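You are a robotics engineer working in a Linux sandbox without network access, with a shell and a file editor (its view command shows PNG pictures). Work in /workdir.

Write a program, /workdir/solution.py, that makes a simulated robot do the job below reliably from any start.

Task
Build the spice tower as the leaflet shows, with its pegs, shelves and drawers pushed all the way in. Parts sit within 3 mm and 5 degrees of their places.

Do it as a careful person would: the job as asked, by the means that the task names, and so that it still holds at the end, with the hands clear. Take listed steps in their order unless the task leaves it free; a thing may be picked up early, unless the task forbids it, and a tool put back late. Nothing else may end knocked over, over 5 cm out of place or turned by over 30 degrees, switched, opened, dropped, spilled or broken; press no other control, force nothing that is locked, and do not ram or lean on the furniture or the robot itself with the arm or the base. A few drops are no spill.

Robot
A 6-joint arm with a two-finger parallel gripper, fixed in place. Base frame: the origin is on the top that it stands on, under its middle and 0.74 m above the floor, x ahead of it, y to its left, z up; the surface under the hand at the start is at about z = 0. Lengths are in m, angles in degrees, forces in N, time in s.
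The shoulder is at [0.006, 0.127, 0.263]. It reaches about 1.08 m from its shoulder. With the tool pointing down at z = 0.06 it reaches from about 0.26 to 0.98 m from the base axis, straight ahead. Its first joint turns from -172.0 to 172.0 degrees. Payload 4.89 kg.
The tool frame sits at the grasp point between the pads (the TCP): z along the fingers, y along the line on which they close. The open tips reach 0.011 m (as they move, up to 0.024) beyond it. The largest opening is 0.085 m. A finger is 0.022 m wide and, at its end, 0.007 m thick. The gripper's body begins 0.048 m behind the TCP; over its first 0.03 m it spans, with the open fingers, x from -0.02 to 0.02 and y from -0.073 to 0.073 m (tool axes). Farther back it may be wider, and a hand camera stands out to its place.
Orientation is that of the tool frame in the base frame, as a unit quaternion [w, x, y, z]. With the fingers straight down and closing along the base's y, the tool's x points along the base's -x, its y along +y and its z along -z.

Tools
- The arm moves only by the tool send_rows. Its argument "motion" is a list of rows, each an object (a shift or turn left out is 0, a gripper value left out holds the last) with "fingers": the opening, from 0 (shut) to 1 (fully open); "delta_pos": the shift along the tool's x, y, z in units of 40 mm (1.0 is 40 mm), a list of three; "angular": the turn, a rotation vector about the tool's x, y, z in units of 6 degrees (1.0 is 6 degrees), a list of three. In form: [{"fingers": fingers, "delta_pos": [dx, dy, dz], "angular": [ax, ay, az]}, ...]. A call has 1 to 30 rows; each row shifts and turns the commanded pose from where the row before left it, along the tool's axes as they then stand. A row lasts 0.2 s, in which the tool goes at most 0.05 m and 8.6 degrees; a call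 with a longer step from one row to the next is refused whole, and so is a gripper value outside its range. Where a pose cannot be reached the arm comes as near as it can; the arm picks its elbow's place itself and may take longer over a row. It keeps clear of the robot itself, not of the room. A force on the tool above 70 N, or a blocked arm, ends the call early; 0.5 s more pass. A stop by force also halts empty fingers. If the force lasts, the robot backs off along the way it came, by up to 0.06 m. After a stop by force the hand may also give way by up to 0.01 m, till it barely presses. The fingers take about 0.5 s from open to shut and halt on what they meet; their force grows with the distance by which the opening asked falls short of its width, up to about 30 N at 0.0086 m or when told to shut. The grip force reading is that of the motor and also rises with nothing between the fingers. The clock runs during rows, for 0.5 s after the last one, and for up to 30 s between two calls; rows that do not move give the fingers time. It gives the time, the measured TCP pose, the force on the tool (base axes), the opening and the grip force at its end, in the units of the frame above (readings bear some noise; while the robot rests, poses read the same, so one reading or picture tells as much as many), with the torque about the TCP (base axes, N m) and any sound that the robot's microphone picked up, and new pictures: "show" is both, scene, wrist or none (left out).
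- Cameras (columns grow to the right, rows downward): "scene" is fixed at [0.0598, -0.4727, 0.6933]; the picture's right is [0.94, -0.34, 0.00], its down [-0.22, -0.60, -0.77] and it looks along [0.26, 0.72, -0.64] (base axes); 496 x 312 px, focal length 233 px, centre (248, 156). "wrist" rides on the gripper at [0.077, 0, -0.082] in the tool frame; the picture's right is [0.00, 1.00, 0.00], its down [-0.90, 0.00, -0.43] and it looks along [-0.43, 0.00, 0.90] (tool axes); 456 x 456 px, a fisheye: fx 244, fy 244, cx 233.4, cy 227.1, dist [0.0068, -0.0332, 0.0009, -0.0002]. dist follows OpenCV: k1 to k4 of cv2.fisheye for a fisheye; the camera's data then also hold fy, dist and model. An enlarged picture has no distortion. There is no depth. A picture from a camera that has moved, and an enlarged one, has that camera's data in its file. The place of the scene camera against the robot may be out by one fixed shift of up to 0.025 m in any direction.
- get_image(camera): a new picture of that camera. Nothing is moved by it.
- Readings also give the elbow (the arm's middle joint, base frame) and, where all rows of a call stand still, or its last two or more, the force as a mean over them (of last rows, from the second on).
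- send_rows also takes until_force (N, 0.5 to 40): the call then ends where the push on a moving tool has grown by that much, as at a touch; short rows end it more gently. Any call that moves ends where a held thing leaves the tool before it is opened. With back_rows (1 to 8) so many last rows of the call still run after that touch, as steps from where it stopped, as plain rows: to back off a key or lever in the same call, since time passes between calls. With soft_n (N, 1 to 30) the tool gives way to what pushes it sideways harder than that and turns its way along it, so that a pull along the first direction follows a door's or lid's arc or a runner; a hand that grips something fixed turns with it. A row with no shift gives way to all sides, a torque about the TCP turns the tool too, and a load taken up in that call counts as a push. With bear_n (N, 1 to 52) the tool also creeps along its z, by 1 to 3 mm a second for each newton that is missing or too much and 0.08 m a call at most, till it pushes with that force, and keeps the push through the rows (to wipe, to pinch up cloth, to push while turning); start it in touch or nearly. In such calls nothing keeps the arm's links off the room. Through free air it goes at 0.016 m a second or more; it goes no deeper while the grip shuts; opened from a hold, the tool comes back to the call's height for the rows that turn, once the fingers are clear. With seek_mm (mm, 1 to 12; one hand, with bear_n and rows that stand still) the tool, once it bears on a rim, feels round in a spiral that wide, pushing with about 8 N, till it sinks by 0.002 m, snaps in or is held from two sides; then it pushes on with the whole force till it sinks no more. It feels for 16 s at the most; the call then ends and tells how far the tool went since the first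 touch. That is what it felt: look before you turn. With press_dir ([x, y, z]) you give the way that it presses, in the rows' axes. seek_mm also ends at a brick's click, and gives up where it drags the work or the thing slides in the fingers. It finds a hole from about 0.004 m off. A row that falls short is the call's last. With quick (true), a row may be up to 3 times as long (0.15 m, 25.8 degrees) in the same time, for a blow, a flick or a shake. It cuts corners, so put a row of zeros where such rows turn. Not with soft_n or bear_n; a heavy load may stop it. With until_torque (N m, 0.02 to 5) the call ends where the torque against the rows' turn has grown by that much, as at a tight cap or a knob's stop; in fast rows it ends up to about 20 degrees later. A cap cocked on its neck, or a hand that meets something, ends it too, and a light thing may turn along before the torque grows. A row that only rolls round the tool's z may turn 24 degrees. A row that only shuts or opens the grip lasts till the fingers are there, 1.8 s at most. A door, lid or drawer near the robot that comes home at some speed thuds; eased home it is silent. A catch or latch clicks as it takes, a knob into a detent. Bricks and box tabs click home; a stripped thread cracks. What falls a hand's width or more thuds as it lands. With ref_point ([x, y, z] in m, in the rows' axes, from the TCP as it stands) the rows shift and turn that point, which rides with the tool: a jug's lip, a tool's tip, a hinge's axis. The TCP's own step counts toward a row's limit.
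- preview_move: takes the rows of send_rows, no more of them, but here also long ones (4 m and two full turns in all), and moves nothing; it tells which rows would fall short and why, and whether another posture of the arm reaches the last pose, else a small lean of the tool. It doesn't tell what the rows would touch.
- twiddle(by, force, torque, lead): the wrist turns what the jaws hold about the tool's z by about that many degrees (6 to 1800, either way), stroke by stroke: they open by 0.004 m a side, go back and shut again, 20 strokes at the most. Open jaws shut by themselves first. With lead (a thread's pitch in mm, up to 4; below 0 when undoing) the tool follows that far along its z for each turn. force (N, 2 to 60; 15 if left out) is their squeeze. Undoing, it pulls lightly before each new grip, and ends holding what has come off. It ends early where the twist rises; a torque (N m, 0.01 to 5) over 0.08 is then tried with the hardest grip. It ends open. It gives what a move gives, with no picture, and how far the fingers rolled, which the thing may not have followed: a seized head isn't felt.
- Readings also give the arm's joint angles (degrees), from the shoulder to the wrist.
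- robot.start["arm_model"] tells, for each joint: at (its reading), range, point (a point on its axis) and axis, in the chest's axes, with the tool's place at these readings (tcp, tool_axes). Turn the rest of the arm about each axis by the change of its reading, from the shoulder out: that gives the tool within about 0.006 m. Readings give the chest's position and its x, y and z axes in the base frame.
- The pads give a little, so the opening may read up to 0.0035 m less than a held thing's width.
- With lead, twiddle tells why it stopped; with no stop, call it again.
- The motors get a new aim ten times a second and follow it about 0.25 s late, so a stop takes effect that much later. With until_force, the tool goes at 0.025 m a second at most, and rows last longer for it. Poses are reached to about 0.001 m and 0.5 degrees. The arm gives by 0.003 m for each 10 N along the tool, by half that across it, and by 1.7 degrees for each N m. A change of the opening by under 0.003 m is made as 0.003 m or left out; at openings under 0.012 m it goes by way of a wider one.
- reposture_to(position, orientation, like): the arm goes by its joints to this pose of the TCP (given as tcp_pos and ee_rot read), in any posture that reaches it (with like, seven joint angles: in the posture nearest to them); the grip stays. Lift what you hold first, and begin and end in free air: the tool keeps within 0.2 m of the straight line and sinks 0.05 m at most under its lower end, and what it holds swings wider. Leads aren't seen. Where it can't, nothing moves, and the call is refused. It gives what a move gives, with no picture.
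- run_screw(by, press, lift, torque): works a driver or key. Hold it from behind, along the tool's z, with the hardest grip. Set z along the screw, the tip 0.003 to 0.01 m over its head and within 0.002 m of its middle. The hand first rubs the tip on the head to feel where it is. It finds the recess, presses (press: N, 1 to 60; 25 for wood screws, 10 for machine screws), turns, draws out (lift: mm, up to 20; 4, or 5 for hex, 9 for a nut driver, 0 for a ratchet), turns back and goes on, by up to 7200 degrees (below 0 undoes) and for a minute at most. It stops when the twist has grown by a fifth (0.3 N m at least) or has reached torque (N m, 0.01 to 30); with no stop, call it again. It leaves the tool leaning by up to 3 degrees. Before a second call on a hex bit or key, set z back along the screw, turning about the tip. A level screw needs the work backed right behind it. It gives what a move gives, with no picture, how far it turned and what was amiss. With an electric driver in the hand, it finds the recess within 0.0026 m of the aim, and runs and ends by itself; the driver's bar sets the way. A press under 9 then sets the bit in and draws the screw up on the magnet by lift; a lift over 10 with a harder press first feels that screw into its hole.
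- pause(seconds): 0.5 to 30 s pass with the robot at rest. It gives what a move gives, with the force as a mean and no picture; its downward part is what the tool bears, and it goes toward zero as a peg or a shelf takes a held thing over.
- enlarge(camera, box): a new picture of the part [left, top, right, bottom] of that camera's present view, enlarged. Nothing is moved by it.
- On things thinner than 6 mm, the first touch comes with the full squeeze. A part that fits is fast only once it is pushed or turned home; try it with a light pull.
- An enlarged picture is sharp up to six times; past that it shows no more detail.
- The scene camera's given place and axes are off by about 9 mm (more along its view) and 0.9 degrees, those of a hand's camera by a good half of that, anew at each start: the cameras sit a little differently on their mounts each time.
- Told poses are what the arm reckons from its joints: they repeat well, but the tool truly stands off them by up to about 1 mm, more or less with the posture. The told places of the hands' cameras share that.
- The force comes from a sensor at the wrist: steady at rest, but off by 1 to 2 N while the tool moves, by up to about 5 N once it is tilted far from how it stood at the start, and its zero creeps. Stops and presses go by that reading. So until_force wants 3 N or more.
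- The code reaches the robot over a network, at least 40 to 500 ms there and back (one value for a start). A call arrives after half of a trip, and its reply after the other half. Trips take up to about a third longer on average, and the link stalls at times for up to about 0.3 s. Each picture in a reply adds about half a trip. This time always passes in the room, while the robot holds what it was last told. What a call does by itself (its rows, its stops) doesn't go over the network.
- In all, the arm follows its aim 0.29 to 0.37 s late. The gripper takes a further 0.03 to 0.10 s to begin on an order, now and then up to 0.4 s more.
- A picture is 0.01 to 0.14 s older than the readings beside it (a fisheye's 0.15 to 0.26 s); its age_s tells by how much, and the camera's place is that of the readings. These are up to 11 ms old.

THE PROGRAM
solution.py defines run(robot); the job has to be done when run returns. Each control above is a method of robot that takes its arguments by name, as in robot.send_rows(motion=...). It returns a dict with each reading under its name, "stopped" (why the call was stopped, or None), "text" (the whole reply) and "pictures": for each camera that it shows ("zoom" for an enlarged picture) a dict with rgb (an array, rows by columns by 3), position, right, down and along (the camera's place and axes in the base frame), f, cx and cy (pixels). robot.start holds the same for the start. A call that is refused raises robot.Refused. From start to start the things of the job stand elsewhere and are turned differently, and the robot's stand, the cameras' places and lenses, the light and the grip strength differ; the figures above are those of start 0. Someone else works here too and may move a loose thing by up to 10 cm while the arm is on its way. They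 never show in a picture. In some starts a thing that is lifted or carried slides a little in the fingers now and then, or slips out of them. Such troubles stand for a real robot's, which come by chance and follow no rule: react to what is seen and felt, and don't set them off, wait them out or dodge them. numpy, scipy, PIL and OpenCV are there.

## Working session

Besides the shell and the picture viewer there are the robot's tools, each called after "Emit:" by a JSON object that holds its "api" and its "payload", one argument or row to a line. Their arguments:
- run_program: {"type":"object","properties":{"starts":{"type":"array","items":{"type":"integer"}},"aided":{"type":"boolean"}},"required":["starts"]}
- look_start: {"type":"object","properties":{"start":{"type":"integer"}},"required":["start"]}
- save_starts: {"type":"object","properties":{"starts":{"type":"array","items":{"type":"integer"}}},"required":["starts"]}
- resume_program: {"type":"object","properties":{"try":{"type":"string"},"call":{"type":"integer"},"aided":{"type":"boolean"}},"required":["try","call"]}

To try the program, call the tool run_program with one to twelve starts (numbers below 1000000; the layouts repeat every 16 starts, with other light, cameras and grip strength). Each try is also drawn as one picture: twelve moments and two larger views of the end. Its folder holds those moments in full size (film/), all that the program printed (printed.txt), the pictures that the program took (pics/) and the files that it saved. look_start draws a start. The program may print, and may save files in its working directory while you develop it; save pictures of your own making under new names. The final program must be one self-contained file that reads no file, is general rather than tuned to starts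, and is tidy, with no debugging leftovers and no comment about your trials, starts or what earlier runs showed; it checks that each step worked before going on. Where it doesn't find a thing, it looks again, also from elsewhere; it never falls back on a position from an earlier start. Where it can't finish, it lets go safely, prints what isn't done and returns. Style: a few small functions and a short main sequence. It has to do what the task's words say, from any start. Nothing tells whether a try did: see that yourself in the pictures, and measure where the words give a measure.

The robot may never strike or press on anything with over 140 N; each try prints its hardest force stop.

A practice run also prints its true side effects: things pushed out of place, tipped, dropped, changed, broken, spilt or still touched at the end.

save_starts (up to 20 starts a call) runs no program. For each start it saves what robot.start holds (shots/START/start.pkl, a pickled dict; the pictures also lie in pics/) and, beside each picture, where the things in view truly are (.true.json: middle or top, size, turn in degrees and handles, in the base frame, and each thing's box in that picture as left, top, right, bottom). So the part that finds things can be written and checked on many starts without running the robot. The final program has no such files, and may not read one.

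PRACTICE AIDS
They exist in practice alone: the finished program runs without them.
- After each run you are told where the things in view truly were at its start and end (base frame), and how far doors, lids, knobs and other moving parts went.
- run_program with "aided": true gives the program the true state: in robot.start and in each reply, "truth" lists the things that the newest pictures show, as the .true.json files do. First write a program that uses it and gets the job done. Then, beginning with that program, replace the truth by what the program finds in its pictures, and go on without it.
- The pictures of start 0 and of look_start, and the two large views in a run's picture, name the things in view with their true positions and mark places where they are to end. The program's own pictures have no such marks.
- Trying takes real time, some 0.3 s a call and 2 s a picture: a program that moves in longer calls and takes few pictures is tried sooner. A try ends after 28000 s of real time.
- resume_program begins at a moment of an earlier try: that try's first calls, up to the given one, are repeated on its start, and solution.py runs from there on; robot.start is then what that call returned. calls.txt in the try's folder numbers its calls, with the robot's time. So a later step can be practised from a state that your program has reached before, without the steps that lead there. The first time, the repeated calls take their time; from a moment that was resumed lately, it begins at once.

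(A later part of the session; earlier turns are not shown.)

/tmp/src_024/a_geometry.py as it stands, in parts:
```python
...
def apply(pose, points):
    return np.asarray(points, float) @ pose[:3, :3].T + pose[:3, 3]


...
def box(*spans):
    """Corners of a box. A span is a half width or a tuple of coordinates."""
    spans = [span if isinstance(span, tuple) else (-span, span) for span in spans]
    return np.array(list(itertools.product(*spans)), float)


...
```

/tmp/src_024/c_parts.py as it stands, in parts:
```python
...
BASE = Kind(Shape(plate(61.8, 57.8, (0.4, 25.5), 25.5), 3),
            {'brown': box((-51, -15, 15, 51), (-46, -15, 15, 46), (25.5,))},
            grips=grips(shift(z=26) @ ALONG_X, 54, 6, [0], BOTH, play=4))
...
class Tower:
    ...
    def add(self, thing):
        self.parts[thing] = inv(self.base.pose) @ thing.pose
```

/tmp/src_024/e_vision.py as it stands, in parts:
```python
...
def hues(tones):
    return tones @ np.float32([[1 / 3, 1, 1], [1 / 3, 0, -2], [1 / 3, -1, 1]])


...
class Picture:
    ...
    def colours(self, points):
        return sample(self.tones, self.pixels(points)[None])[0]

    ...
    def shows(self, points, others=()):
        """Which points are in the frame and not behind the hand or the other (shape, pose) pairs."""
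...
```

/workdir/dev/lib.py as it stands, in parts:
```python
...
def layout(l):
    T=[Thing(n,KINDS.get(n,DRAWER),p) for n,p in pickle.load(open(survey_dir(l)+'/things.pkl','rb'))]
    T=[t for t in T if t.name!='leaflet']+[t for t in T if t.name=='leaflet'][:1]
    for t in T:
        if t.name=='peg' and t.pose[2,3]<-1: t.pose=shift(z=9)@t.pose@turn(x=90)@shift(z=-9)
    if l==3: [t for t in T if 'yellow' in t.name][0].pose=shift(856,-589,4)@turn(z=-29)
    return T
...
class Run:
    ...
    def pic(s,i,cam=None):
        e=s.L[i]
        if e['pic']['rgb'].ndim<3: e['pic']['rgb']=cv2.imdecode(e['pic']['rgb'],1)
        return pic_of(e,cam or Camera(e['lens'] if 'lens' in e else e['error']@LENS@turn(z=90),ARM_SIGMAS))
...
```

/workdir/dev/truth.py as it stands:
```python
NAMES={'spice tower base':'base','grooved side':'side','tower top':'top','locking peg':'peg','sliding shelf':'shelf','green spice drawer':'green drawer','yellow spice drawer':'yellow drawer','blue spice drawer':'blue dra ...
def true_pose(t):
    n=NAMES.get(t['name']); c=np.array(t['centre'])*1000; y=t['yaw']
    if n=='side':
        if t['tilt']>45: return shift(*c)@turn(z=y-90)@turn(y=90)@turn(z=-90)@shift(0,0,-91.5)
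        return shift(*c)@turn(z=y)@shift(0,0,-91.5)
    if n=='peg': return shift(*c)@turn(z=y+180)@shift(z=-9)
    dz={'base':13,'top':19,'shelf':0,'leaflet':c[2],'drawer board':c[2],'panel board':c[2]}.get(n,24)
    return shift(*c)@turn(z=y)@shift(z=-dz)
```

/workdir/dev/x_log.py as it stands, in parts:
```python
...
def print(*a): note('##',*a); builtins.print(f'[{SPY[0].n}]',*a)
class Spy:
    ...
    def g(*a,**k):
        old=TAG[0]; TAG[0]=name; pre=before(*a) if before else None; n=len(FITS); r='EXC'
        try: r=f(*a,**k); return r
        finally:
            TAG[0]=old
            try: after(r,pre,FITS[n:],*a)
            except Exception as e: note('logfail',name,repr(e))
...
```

View /workdir/view/a.png

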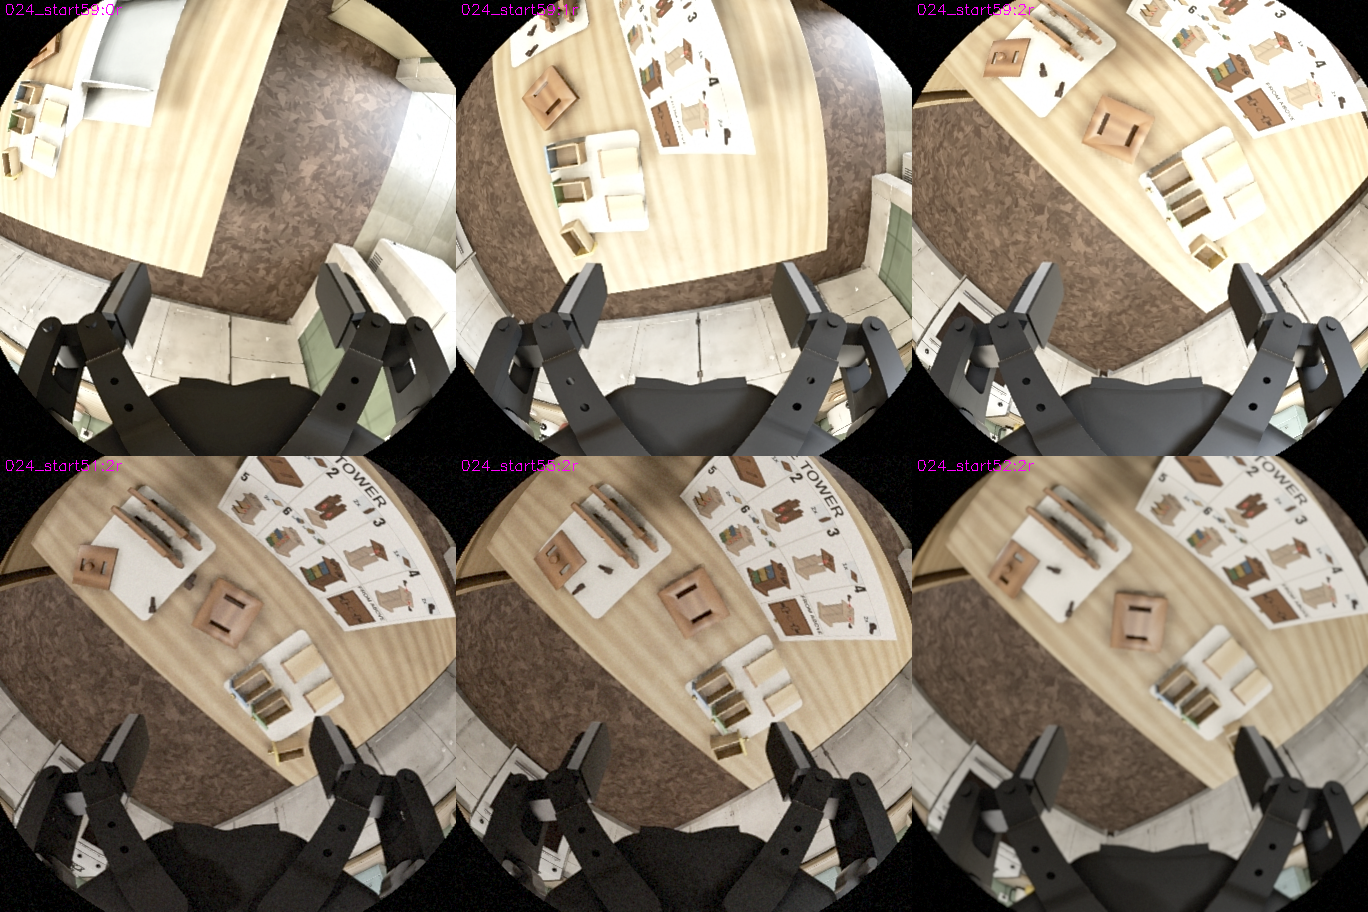

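```bash
cd /workdir && cat > dev/tints.py <<'E'
"tints.py : hues of table, board, base in the survey pictures of each start"
exec(open('/workdir/dev/lib.py').read())
NAMES={'spice tower base':'base'}
seen=set()
for d in sorted(glob.glob('/workdir/runs/02[0-9]_start*')+glob.glob('/workdir/runs/03*_start*'),reverse=True):
    n=int(d.split('start')[1])
    if n in seen or d.split('/')[-1][:3] in ('022','023'): continue
    seen.add(n); R=Run(d.split('/')[-1]); g={t.name:t for t in layout(n%16)}
    P=[R.pic(i) for i in (1,2)]; b=g['base'].pose; pb=g['panel board'].pose; db=g['drawer board'].pose
    def med(pts):
        c=np.vstack([p.colours(pts)[p.shows(pts)] for p in P]); return np.median(hues(c),0), np.median(np.exp(c)-30,0)
    tb=med(np.vstack([apply(q,box((-100,-50,0,50,100),(-150,),(0,))) for q in (pb,db)])); bs=med(apply(b,BASE.paint['brown'])); wh=med(apply(db,box((0,105,-105),(30,60,90,110),(8,))))
    print(n,'table',tb[0],tb[1].round(),'base',bs[0],'board',wh[0],'med',np.median(P[1].rgb))
E
python3 dev/tints.py | sed 's/  */ /g' | sort -k3,3 -t'[' | cut -c1-150
```

```text
50 table [ 4.9 0.38 -0.1 ] [130. 108. 79.] base [4.65 0.56 0.02] board [ 5.09 0.13 -0.04] med 61.0
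23 table [ 4.93 0.48 -0.07] [144. 112. 77.] base [4.77 0.57 0.02] board [ 5.31 0.16 -0.02] med 68.0
10 table [ 5.01 0.39 -0.1 ] [149. 126. 92.] base [ 4.68 0.58 -0.01] board [ 5.23 0.1 -0.06] med 57.0
51 table [ 5.04 0.39 -0.07] [152. 126. 96.] base [4.77 0.53 0.03] board [ 5.32 0.11 -0.02] med 69.0
27 table [ 5.04 0.35 -0.06] [153. 128. 100.] base [4.74 0.51 0.06] board [ 5.29 0.09 -0.01] med 70.0
0 table [ 5.05 0.31 -0.06] [154. 130. 105.] base [4.87 0.38 0.02] board [ 5.33 0.09 -0.04] med 47.0
58 table [ 5.01 0.5 -0.08] [160. 125. 86.] base [4.65 0.68 0.02] board [ 5.31 0.21 -0.05] med 53.0
1 table [ 5.09 0.38 -0.05] [164. 135. 102.] base [4.79 0.58 0.04] board [ 5.33 0.12 -0.01] med 72.0
61 table [ 5.12 0.31 -0.09] [164. 143. 112.] base [4.78 0.51 0.01] board [ 5.31 0.06 -0.03] med 77.0
5 table [ 5.12 0.35 -0.08] [167. 144. 108.] base [4.88 0.5 0.02] board [ 5.46 0.09 -0.02] med 91.0
31 table [ 5.17 0.29 -0.08] [167. 154. 119.] base [4.88 0.45 0.01] board [ 5.39 0.05 -0.03] med 93.0
3 table [ 5.19 0.36 -0.12] [167. 156. 117.] base [ 4.94 0.5 -0.01] board [ 5.49 0.06 -0.04] med 92.0
55 table [ 5.13 0.37 -0.1 ] [169. 145. 107.] base [4.83 0.55 0.02] board [ 5.44 0.09 -0.02] med 73.0
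22 table [ 5.14 0.36 -0.11] [172. 147. 110.] base [4.86 0.53 0. ] board [ 5.43 0.09 -0.05] med 86.0
48 table [ 5.13 0.42 -0.08] [173. 143. 105.] base [4.89 0.53 0.02] board [ 5.4 0.14 -0.04] med 56.0
9 table [ 5.13 0.4 -0.09] [173. 144. 106.] base [ 4.77 0.58 -0. ] board [ 5.39 0.11 -0.04] med 68.0
2 table [ 5.14 0.38 -0.09] [174. 146. 109.] base [ 4.97 0.52 -0. ] board [ 5.42 0.1 -0.03] med 78.0
52 table [ 5.17 0.34 -0.1 ] [176. 152. 116.] base [ 4.93 0.49 -0.01] board [ 5.42 0.09 -0.03] med 92.0
28 table [ 5.12 0.45 -0.04] [178. 140. 102.] base [4.76 0.61 0.06] board [5.44 0.16 0.01] med 77.0
57 table [ 5.16 0.39 -0.07] [179. 148. 112.] base [4.81 0.58 0.03] board [ 5.47 0.1 -0.01] med 69.0
49 table [ 5.17 0.43 -0.1 ] [184. 152. 109.] base [ 4.82 0.6 -0. ] board [ 5.49 0.13 -0.05] med 66.0
8 table [ 5.21 0.38 -0.09] [189. 158. 120.] base [4.87 0.55 0. ] board [ 5.52 0.07 -0.03] med 83.0
14 table [ 5.29 0.3 -0.11] [192. 175. 138.] base [4.96 0.51 0.01] board [ 5.53 0.05 -0.04] med 99.0
60 table [ 5.27 0.29 -0.07] [193. 170. 137.] base [4.87 0.53 0.03] board [ 5.47 0.08 -0. ] med 91.0
62 table [ 5.39 0.14 -0.07] [200. 197. 172.] base [5.02 0.42 0.01] board [ 5.51 -0.02 -0.02] med 119.0
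29 table [ 5.3 0.37 -0.09] [201. 174. 136.] base [4.97 0.57 0.03] board [ 5.45 0.15 -0.02] med 99.0
59 table [ 5.51 0.28 -0.13] [249. 227. 179.] base [ 5.24 0.55 -0.07] board [ 5.65 0.01 -0.01] med 122.0
```

```bash
cd /workdir && wc -l src/*.py
```

```text
  161 src/a_geometry.py
   72 src/b_hand.py
  186 src/c_parts.py
  193 src/d_arm.py
  374 src/e_vision.py
  189 src/f_eyes.py
  232 src/g_plan.py
  127 src/h_handling.py
  221 src/i_job.py
 1755 total
```

```bash
cd /workdir && cat src/e_vision.py
```

```text
# ---------------------------------------------------------------- seeing

BINS = 12    # edge directions that are told apart
RANDOM = np.random.default_rng(0)
TINTS = {    # middles and half widths of lightness, warmth and redness, all from the logs of the colours
    'white': ((5.35, 0.09, -0.03), (0.65, 0.11, 0.06)), 'pale': ((5.1, 0.37, -0.085), (0.7, 0.13, 0.06)),
    'brown': ((4.7, 0.53, 0.01), (0.8, 0.24, 0.075)), 'black': ((4.1, 0.22, 0.03), (0.75, 0.18, 0.12)),
    'blue': ((5.0, -0.2, -0.05), (0.9, 0.25, 0.09)), 'green': ((5.0, 0.1, -0.42), (0.9, 0.2, 0.23)),
    'yellow': ((5.1, 0.6, -0.4), (1.0, 0.24, 0.22))}
LIGHTS = [(0.62, -0.09), (1, -0.1), (1, -0.01), (1, 0.08)]    # gain and cast of the warmth: glaring, cool, plain, warm
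MOUNT_SIGMAS = np.array([4, 4, 9, 0.5, 0.5, 0.5])       # how far the camera may sit off, in its own axes
SWIVEL_SIGMAS = np.array([0.4, 0.3, 0.4, 0.5, 0.5, 0.5])  # what is left of that about the TCP once the pads are seen
ARM_SIGMAS = np.array([0.7, 0.7, 0.7, 0.12, 0.12, 0.12])


def hues(tones):
    return tones @ np.float32([[1 / 3, 1, 1], [1 / 3, 0, -2], [1 / 3, -1, 1]])


def tinted(tones, tint):
    """How well the tones go with the tint under each of the lights, from -1 to 1."""
    middle, widths = np.float32(TINTS[tint])
    seen, lit = hues(tones), [middle * (1, gain, 1) + (0.4 * (1 - gain), cast, 0.2 * cast) for gain, cast in LIGHTS]
    return np.array([3.5 - 3 * norm((seen - np.float32(hue)) / widths, axis=-1) for hue in lit]).clip(-1, 1)


def edge_strengths(tones):
    """For each direction of the normal, how sharp a straight edge runs through each pixel (0 to 1)."""
    gx, gy = (cv2.Sobel(tones, -1, *order, scale=1 / 8) for order in ((1, 0), (0, 1)))
    v, u = np.mgrid[-4:5, -4:5]
    maps = []
    for angle in np.arange(BINS) * np.pi / BINS:
        c, s = float(np.cos(angle)), float(np.sin(angle))
        line = np.exp(-2 * (u * c + v * s) ** 2 - (v * c - u * s) ** 2 / 10)
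        slope = cv2.filter2D(gx * c + gy * s, -1, line / line.sum())
        slope = np.sqrt(cv2.transform(slope * slope, np.ones((1, 3))))
        maps.append((slope - cv2.GaussianBlur(slope, (0, 0), 3)).clip(0))
    maps = np.array(maps)
    maps = (maps - 0.6 * np.roll(maps, BINS // 2, 0) - 0.3 * maps.max(0)).clip(0)
    return maps / (maps + 0.012)


def votes(strengths, slack):
    """How much more of an edge there is within the slack of each pixel than all around."""
    disc = cv2.getStructuringElement(cv2.MORPH_ELLIPSE, (2 * slack + 1,) * 2)
    spread = (cv2.blur(cv2.dilate(strength, disc), (slack | 1,) * 2) for strength in strengths)
    return np.array([image - cv2.blur(image, (8 * slack + 9,) * 2) for image in spread])


def direction_bins(ways):
    return np.round(np.arctan2(ways[..., 0], -ways[..., 1]) * BINS / np.pi).astype(int) % BINS


def sample(image, pixels):
    pixels = (pixels - 0.5).astype(np.float32)
    return cv2.remap(image, pixels[..., 0], pixels[..., 1], cv2.INTER_LINEAR, borderMode=cv2.BORDER_REPLICATE)


@dataclass
class Camera:
    lens: np.ndarray      # its pose in the tool frame
    sigmas: np.ndarray    # how far it may still be off in one picture


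class Picture:
    """A picture of the wrist camera, with the pose and opening of the hand that took it."""

    def __init__(self, data, camera, tool, width):
        self.focal, self.centre, self.dist = data['f'], np.array([data['cx'], data['cy']]), data.get('dist')
        self.camera, self.tool, self.width = camera, tool, width
        self.hand = [(hand_shape(round(width), False), tool)]
        self.tones = cv2.GaussianBlur(np.log(data['rgb'].astype(np.float32) + 30), (0, 0), 0.7)
        self.cache = {}

    @property
    def pose(self):
        return self.tool @ self.camera.lens

    @property
    def eye(self):
        return self.pose[:3, 3]

    def votes(self, slack):
        if slack not in self.cache:
            self.cache[slack] = votes(self.votes(0), slack) if slack else edge_strengths(self.tones)
        return self.cache[slack]

    def colours(self, points):
        return sample(self.tones, self.pixels(points)[None])[0]

    def pixels(self, points):
        local = apply(inv(self.pose), points)
        if self.dist is None:
            return self.centre + self.focal * local[..., :2] / local[..., 2:].clip(1)
        angle = np.arctan2(norm(local[..., :2], axis=-1, keepdims=True), local[..., 2:]).clip(max=1.5)
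        return self.centre + self.focal * unit(local[..., :2]) * angle * np.polyval([*self.dist[::-1], 1], angle ** 2)

    def shows(self, points, others=()):
        """Which points are in the frame and not behind the hand or the other (shape, pose) pairs."""
        pixels = self.pixels(points)
        seen = ((pixels > 4) & (pixels < np.subtract(self.tones.shape[1::-1], 4))).all(1)
        if self.dist is not None:
            seen &= norm(pixels - self.centre, axis=1) < self.focal
        for shape, pose in (*self.hand, *others):
            seen[seen] = ~shape.hides(apply(inv(pose), points[seen]), apply(inv(pose), self.eye), 0.5)
        return seen

    def shows_of(self, shape, pose, points, others=()):
        """Which of these points of a shape, given in its own axes, can be seen."""
        seen = self.shows(apply(pose, points), others)
        seen[seen] = ~shape.hides(points[seen], apply(inv(pose), self.eye), -0.1)
        return seen


class Outline:
    """The edges of a shape that a picture should show, and how they move with its pose."""

    def __init__(self, shape, pose, picture, others):
        seen = picture.shows_of(shape, pose, shape.points, others)
        points = shape.points[seen]
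        self.picture, self.pixels = picture, picture.pixels(apply(pose, points))
        self.rates = np.stack([(picture.pixels(apply(pose @ step(change), points)) - self.pixels) * 100
                               for change in np.eye(6) / 100], axis=-1)
        ways = np.einsum('nij,nj->ni', self.rates[..., :3], shape.ways[seen])
        self.scale = picture.focal / norm(apply(pose, shape.middle) - picture.eye)
        self.weights = (norm(ways, axis=1) / self.scale).clip(max=1)
        self.normals, self.bins = unit(ways)[:, ::-1] * [-1, 1], direction_bins(ways)
        self.across = np.einsum('ni,nij->nj', self.normals, self.rates)
        self.crosswise = self.weights * ((self.bins - np.bincount(self.bins, self.weights, BINS).argmax() + 1) % BINS > 2)
        self.shares = self.weights / (self.weights.sum() + 3) + self.crosswise / (self.crosswise.sum() + 3)

    def votes(self, changes, slack, some=slice(None)):
        """The picture's votes for some of the edge points after each of the pose changes."""
        maps = self.picture.votes(slack)
        pixels = np.float32(self.pixels[some, :, None]) + np.float32(self.rates[some]) @ np.float32(changes).T
        u, v = (pixels[:, k].astype(np.int32).clip(0, maps.shape[2 - k] - 1) for k in (0, 1))
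        return maps.take((np.int32(self.bins[some, None]) * maps.shape[1] + v) * maps.shape[2] + u)

    def offsets(self, reach):
        """How far from each edge point the picture has an edge, and how trusty that is."""
        steps = np.arange(-reach - 2, reach + 3)
        line = self.pixels[:, None] + steps[:, None] * self.normals[:, None]
        along = self.normals[:, None, ::-1] * [1, -1]
        profile = np.mean([sample(self.picture.tones, line + side * along) for side in (-2, 0, 2)], axis=0)
        slope = norm(profile[:, 2:] - profile[:, :-2], axis=-1) / 2
        before, here, after = slope[:, :-2], slope[:, 1:-1], slope[:, 2:]
        merit = (here >= np.maximum(before, after)) * here / (here + 0.08) * np.exp(-(steps[2:-2] / reach) ** 2)
        best = np.arange(len(merit)), merit.argmax(1)
        fine = (before - after)[best] / (2 * (before - 2 * here + after)[best].clip(max=-1e-6))
        sharp = (merit[best] > 0) * here[best] ** 2 / (here[best] ** 2 + 0.04 ** 2)
        return steps[2:-2][best[1]] + fine.clip(-0.5, 0.5), sharp * self.weights / (1 + self.scale) ** 2


def doubt_about(frame, *sigmas):
    """The covariance of a pose that is unsure by the six sigmas along and about a frame's axes."""
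    ways = np.kron(np.eye(2), frame[:3, :3])
    ways[:3, 3:] = np.radians(np.cross(frame[:3, 3], frame[:3, :3].T).T)
    return ways @ np.diag(np.square(sigmas)) @ ways.T


@dataclass
class Match:
    pose: np.ndarray
    doubt: np.ndarray    # the covariance of a change of the pose, in its own axes
    support: float = 0   # how well the pictures bear out its edges, the crosswise ones too; about 0 to 0.6
    seen: float = 0      # the share of all its edges that was in view


def best_guess(outlines, doubt):
    """The likeliest change of pose, by trying many at random around the best ones so far."""
    pool, spread, weight = np.zeros((1, 6)), doubt, inv(doubt)
    some = slice(None, None, 1 + sum(len(outline.pixels) for outline in outlines) // 300)
    for _ in range(4):
        changes = np.vstack([pool, pool[RANDOM.integers(len(pool), size=1500)]
                             + RANDOM.multivariate_normal(np.zeros(6), spread, 1500, method='eigh')])
        merits = 0
        for outline in outlines:
            scatter = np.sqrt(np.einsum('ni,ij,nj->n', outline.across, spread, outline.across).mean())
            merits += outline.shares[some] @ outline.votes(changes, 2 ** int(np.log2(scatter / 2.5).clip(0, 3)), some)
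        merits /= sum(outline.shares[some].sum() for outline in outlines)
        pool = changes[np.argsort(0.004 * ((changes @ weight) * changes).sum(1) - merits)[:40]]
        spread = spread * 0.2
    return pool[0]


def fit(shape, guess, doubt, pictures, others=()):
    """Fits the shape's edges to the pictures, starting from a guess with that covariance."""
    change, known = np.zeros(6), inv(doubt)
    for reach in (0, 4, 3, 2):
        outlines = [Outline(shape, guess @ step(change), picture, others) for picture in pictures]
        outlines = [outline for outline in outlines if len(outline.pixels) >= 12]
        if not outlines:
            return Match(guess, doubt)
        if not reach:
            change = best_guess(outlines, doubt)
            continue
        (offsets, trust), move = np.hstack([outline.offsets(reach) for outline in outlines]), np.zeros(6)
        across = np.vstack([outline.across for outline in outlines])
        for _ in range(4):
            weights = trust / (1 + (3 * (offsets - across @ move) / reach) ** 2)
            known = inv(doubt) + across.T * weights @ across
            move = np.linalg.solve(known, across.T @ (weights * offsets) - inv(doubt) @ change)
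        change = change + move
    found = np.hstack([outline.votes([move], 1 + (outline.scale > 2.5))[:, 0] for outline in outlines])
    weights = np.hstack([(outline.weights, outline.crosswise) for outline in outlines])
    return Match(guess @ step(change), inv(known), (weights @ found / (weights.sum(1) + 3)).min(),
                 len(found) / len(shape.points) / len(pictures))


def fit_plainest(shape, guess, doubts, pictures, others=()):
    """Fits with each of the ever wider covariances; a wider one has to fit clearly better to win."""
    matches = [fit(shape, guess, doubt, pictures, others) for doubt in doubts]
    return matches[np.argmax([match.support - 0.03 * np.sqrt(rank) for rank, match in enumerate(matches)])]


def paint_support(kind, pose, pictures, others=()):
    """How well the colours go with the thing at this pose, from -1 to 1."""
    means = []
    for tint, points in kind.paint.items():
        seen = np.hstack([picture.shows_of(kind.shape, pose, points, others) for picture in pictures])
        tones = np.vstack([picture.colours(apply(pose, points)) for picture in pictures])
        means.append(tinted(tones, tint) @ seen / (seen.sum() + 0.5))
    return np.min(means, axis=0).max()


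def overhead(pictures, corner, cells, cell, height, tints, others):
    """Edge votes, and the fit of each tint, on a level grid, as means over the pictures that show a cell."""
    v, u = np.mgrid[:cells, :cells]
    points = np.dstack([corner[0] + u * cell, corner[1] + v * cell, np.full(u.shape, height)])
    total, count, coarse = 0, 0, points[2::5, 2::5]
    for picture in pictures:
        shown = cv2.resize(np.float32(picture.shows(coarse.reshape(-1, 3), others).reshape(coarse.shape[:2])), u.shape)
        blur = 0.4 * cell * picture.focal / norm(points[cells // 2, cells // 2] - picture.eye)
        tones = sample(cv2.GaussianBlur(picture.tones, (0, 0), blur), picture.pixels(points))
        total += shown * np.vstack([votes(edge_strengths(tones), 1), *[tinted(tones, tint) for tint in tints]])
        count += shown
    return np.split(np.int16(200 * total / count.clip(1)), BINS + len(LIGHTS) * np.arange(len(tints)))


def off_the_table(pictures, corner, cells, cell):
    """Which cells of a level grid are neither pale nor white, nor amid such ground."""
    v, u = np.mgrid[-80:cells * cell + 80:5, -80:cells * cell + 80:5]
    points = np.c_[corner[0] + u.ravel(), corner[1] + v.ravel(), np.zeros(u.size)]
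    light = np.any([picture.shows(points) & (tinted(sample(picture.tones, picture.pixels(points).reshape(*u.shape, 2)), tint).max(0) > 0).ravel()
                    for picture in pictures for tint in ('pale', 'white')], axis=0)
    table = cv2.morphologyEx(cv2.medianBlur(np.uint8(light.reshape(u.shape)), 5), cv2.MORPH_CLOSE,
                             cv2.getStructuringElement(cv2.MORPH_ELLIPSE, (31, 31)))
    return cv2.resize(table[16:-16, 16:-16], (cells, cells)) == 0


def scan(kind, lie, pictures, centre, reach, others):
    """The poses near the centre at which a thing, lying so, best explains what is seen from above, the best first."""
    shape, up = kind.shape, lie[2, :3]
    cell = min(shape.radius / 20, 2.5 if shape.radius < 150 else 6)
    cells, rim, corner = int(2 * reach / cell), int(1.15 * shape.radius / cell) + 2, np.array(centre[:2]) - reach

    def uppermost(points):
        return ~shape.hides(points + 0.5 * up, 1e5 * up, 0.1)

    edges = np.flatnonzero((abs(shape.ways @ up) < 0.6) & uppermost(shape.points))
    edges = edges[::1 + len(edges) // 120]
    groups = [apply(lie, shape.points[edges])] + [apply(lie, points[uppermost(points)]) for points in kind.paint.values()]
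    top = groups[0][:, 2].max()

    @lru_cache(maxsize=None)
    def maps(level):
        return overhead(pictures, corner - rim * cell, cells + 2 * rim, cell, top - 3 * cell * level, kind.paint, others)

    def mean(group, yaw, layers):
        total = 0
        offsets = apply(turn(z=yaw), groups[group]) / cell * (1, 1, -1 / 3) + (rim, rim, top / cell / 3)
        for (u, v, level), layer in zip(offsets.round().astype(int).tolist(), layers):
            total += maps(level)[group][layer, v:v + cells, u:u + cells]
        return total / np.float32(200 * len(groups[group]))

    scores = np.zeros((72, cells, cells), np.float32)
    for k in range(72):
        paints = [mean(group, 5 * k, itertools.repeat(slice(None))) for group in range(1, len(groups))]
        scores[k] = mean(0, 5 * k, direction_bins(shape.ways[edges] @ (turn(z=5 * k) @ lie)[:3, :3].T))
        scores[k] += 0.4 * np.min(paints, axis=0).max(0).clip(max=0.7)
    scores[:, off_the_table(pictures, corner, cells, cell)] = -1
    for _ in range(16):
        k, v, u = np.unravel_index(scores.argmax(), scores.shape)
        yield shift(*corner + cell * np.array([u, v])) @ turn(z=5 * k) @ lie
        scores[np.arange(k - 5, k + 6) % 72, max(v - 8, 0):v + 9, max(u - 8, 0):u + 9] = -1


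def lying(shape, lie, height):
    """The pose of a shape that is turned so and rests at that height, its middle over the origin."""
    return shape.set_on(shift(*-apply(lie, shape.middle)) @ lie, height)


def scenery(things):
    """The (shape, pose) pairs of those things that may stand in the way of a look."""
    return [(thing.kind.shape, thing.pose) for thing in things if thing.name not in BOARDS]


def doubt_at_rest(shape, pose, *sigmas):
    """The covariance of a pose that is unsure along and about the base frame's axes through the shape's middle."""
    return doubt_about(inv(pose) @ shift(*apply(pose, shape.middle)), *sigmas)


def recognise(kind, pictures, centre, reach, things):
    """Ratings and poses, the best first, of what looks like this kind and is none of the known things."""
    shape, small = kind.shape, kind.shape.radius < 150
    others = scenery(things)
    tall = [other for other in others if other[0].radius > 150]
    rivals = others if small else [(thing.kind.shape, thing.pose) for thing in things]

    def rated(guess, odds, sigmas):
        match = fit(shape, guess, doubt_at_rest(shape, guess, *sigmas), pictures, others)
        return match.support + 0.25 * min(paint_support(kind, match.pose, pictures, others), 0.3) + odds, match.pose, odds

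    def best(matches):
        boards = [(GROUND, thing.pose) for thing in things if thing.name in BOARDS]
        matches = [(rating - 0.15 * (small and any(collide(shape, pose, *other) for other in others)), pose, odds)
                   for rating, pose, odds in matches
                   if not (small and (shape.foot(pose) < -4 or any(collide(shape, pose, *board) for board in boards)))]
        return sorted(matches, key=lambda match: -match[0])

    level = []
    for rank, lie in enumerate(kind.lies):
        fresh = (pose for pose in scan(kind, lying(shape, lie, np.mean(kind.floors)), pictures, centre, reach, tall)
                 if not any(encloses(*rival, apply(pose, shape.middle)) for rival in rivals))
        level += [rated(guess, -0.005 * rank, (3, 3, 5, 0.5, 0.5, 3) if small else (6, 6, 1, 0.2, 0.2, 3))
                  for guess in itertools.islice(fresh, 2 + 5 // (1 + rank))]
    matches = sorted(level, key=lambda match: -match[0])
    for _, pose, odds in matches[:4] + level[:2] if small else []:
        floor = min(kind.floors, key=lambda height: abs(height - shape.foot(pose)))
        matches += [rated(shape.set_on(pose, floor - 0.4), odds + 0.02, (1, 1, 0.3, 0.5, 0.5, 1)),
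                    rated(pose, odds - 0.03, (4, 4, 4, 6, 6, 4)), rated(pose, odds - 0.04, (4, 4, 4, 15, 15, 6))]
    for rating, pose, odds in best(matches)[:3] if small else []:
        matches += [rated(pose, min(odds, -0.04), (4, 4, 6, 5, 5, 3))] if rating < 0.45 else []
    return [match[:2] for match in best(matches)]


def collide(shape, pose, other, place):
    """Whether two shapes, each at its pose, reach well into each other."""
    return norm(apply(pose, shape.middle) - apply(place, other.middle)) < shape.radius + other.radius and min(
        other.distance(apply(inv(place) @ pose, shape.points)).min(), shape.distance(apply(inv(pose) @ place, other.points)).min()) < -4.5


def encloses(shape, pose, point):
    local = apply(inv(pose), point)
    return ((local > shape.low - 2) & (local < shape.high + 2)).all()


def calibrate_on_pads(camera, pictures):
    """Finds where the camera sits from the finger pads in its pictures."""
    for picture, share in zip(map(copy, pictures), (1, 0.4, 0.2)):
        picture.hand = []
        match = fit(pad_shape(picture.width), picture.tool, doubt_about(camera.lens, *share * MOUNT_SIGMAS), [picture])
        camera.lens = inv(match.pose) @ picture.tool @ camera.lens


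def calibrate_on_base(camera, pictures, base):
    """Finds how the camera is turned from pictures of the base. Gives the base's pose and the worst misfit."""
    start, base_sigmas = camera.lens, np.array([6, 6, 1, 0.1, 0.1, 3])
    for share in (1, 0.5, 0.25):
        views, flat = [], levelled(base)
        for picture in pictures:
            doubt = doubt_about(inv(flat) @ picture.tool, *ARM_SIGMAS + share * SWIVEL_SIGMAS) + np.diag((share * base_sigmas) ** 2)
            match = fit(BASE.shape, flat, doubt, [picture])
            weight = np.linalg.cholesky(inv(match.doubt + doubt_about(inv(flat) @ picture.tool, *0.6 * ARM_SIGMAS))).T
            views.append((picture.tool, inv(picture.tool @ camera.lens) @ match.pose, weight))

        def misfits(x):
            return np.concatenate([weight @ between(tool @ step(x[:6]) @ start @ seen, flat @ step(x[6:]))
                                   for tool, seen, weight in views] + [x / np.r_[SWIVEL_SIGMAS, base_sigmas]])

        result = least_squares(misfits, np.zeros(12), loss='soft_l1')
        camera.lens, base = step(result.x[:6]) @ start, flat @ step(result.x[6:])
    camera.sigmas = ARM_SIGMAS
    return base, abs(result.fun).max()
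```

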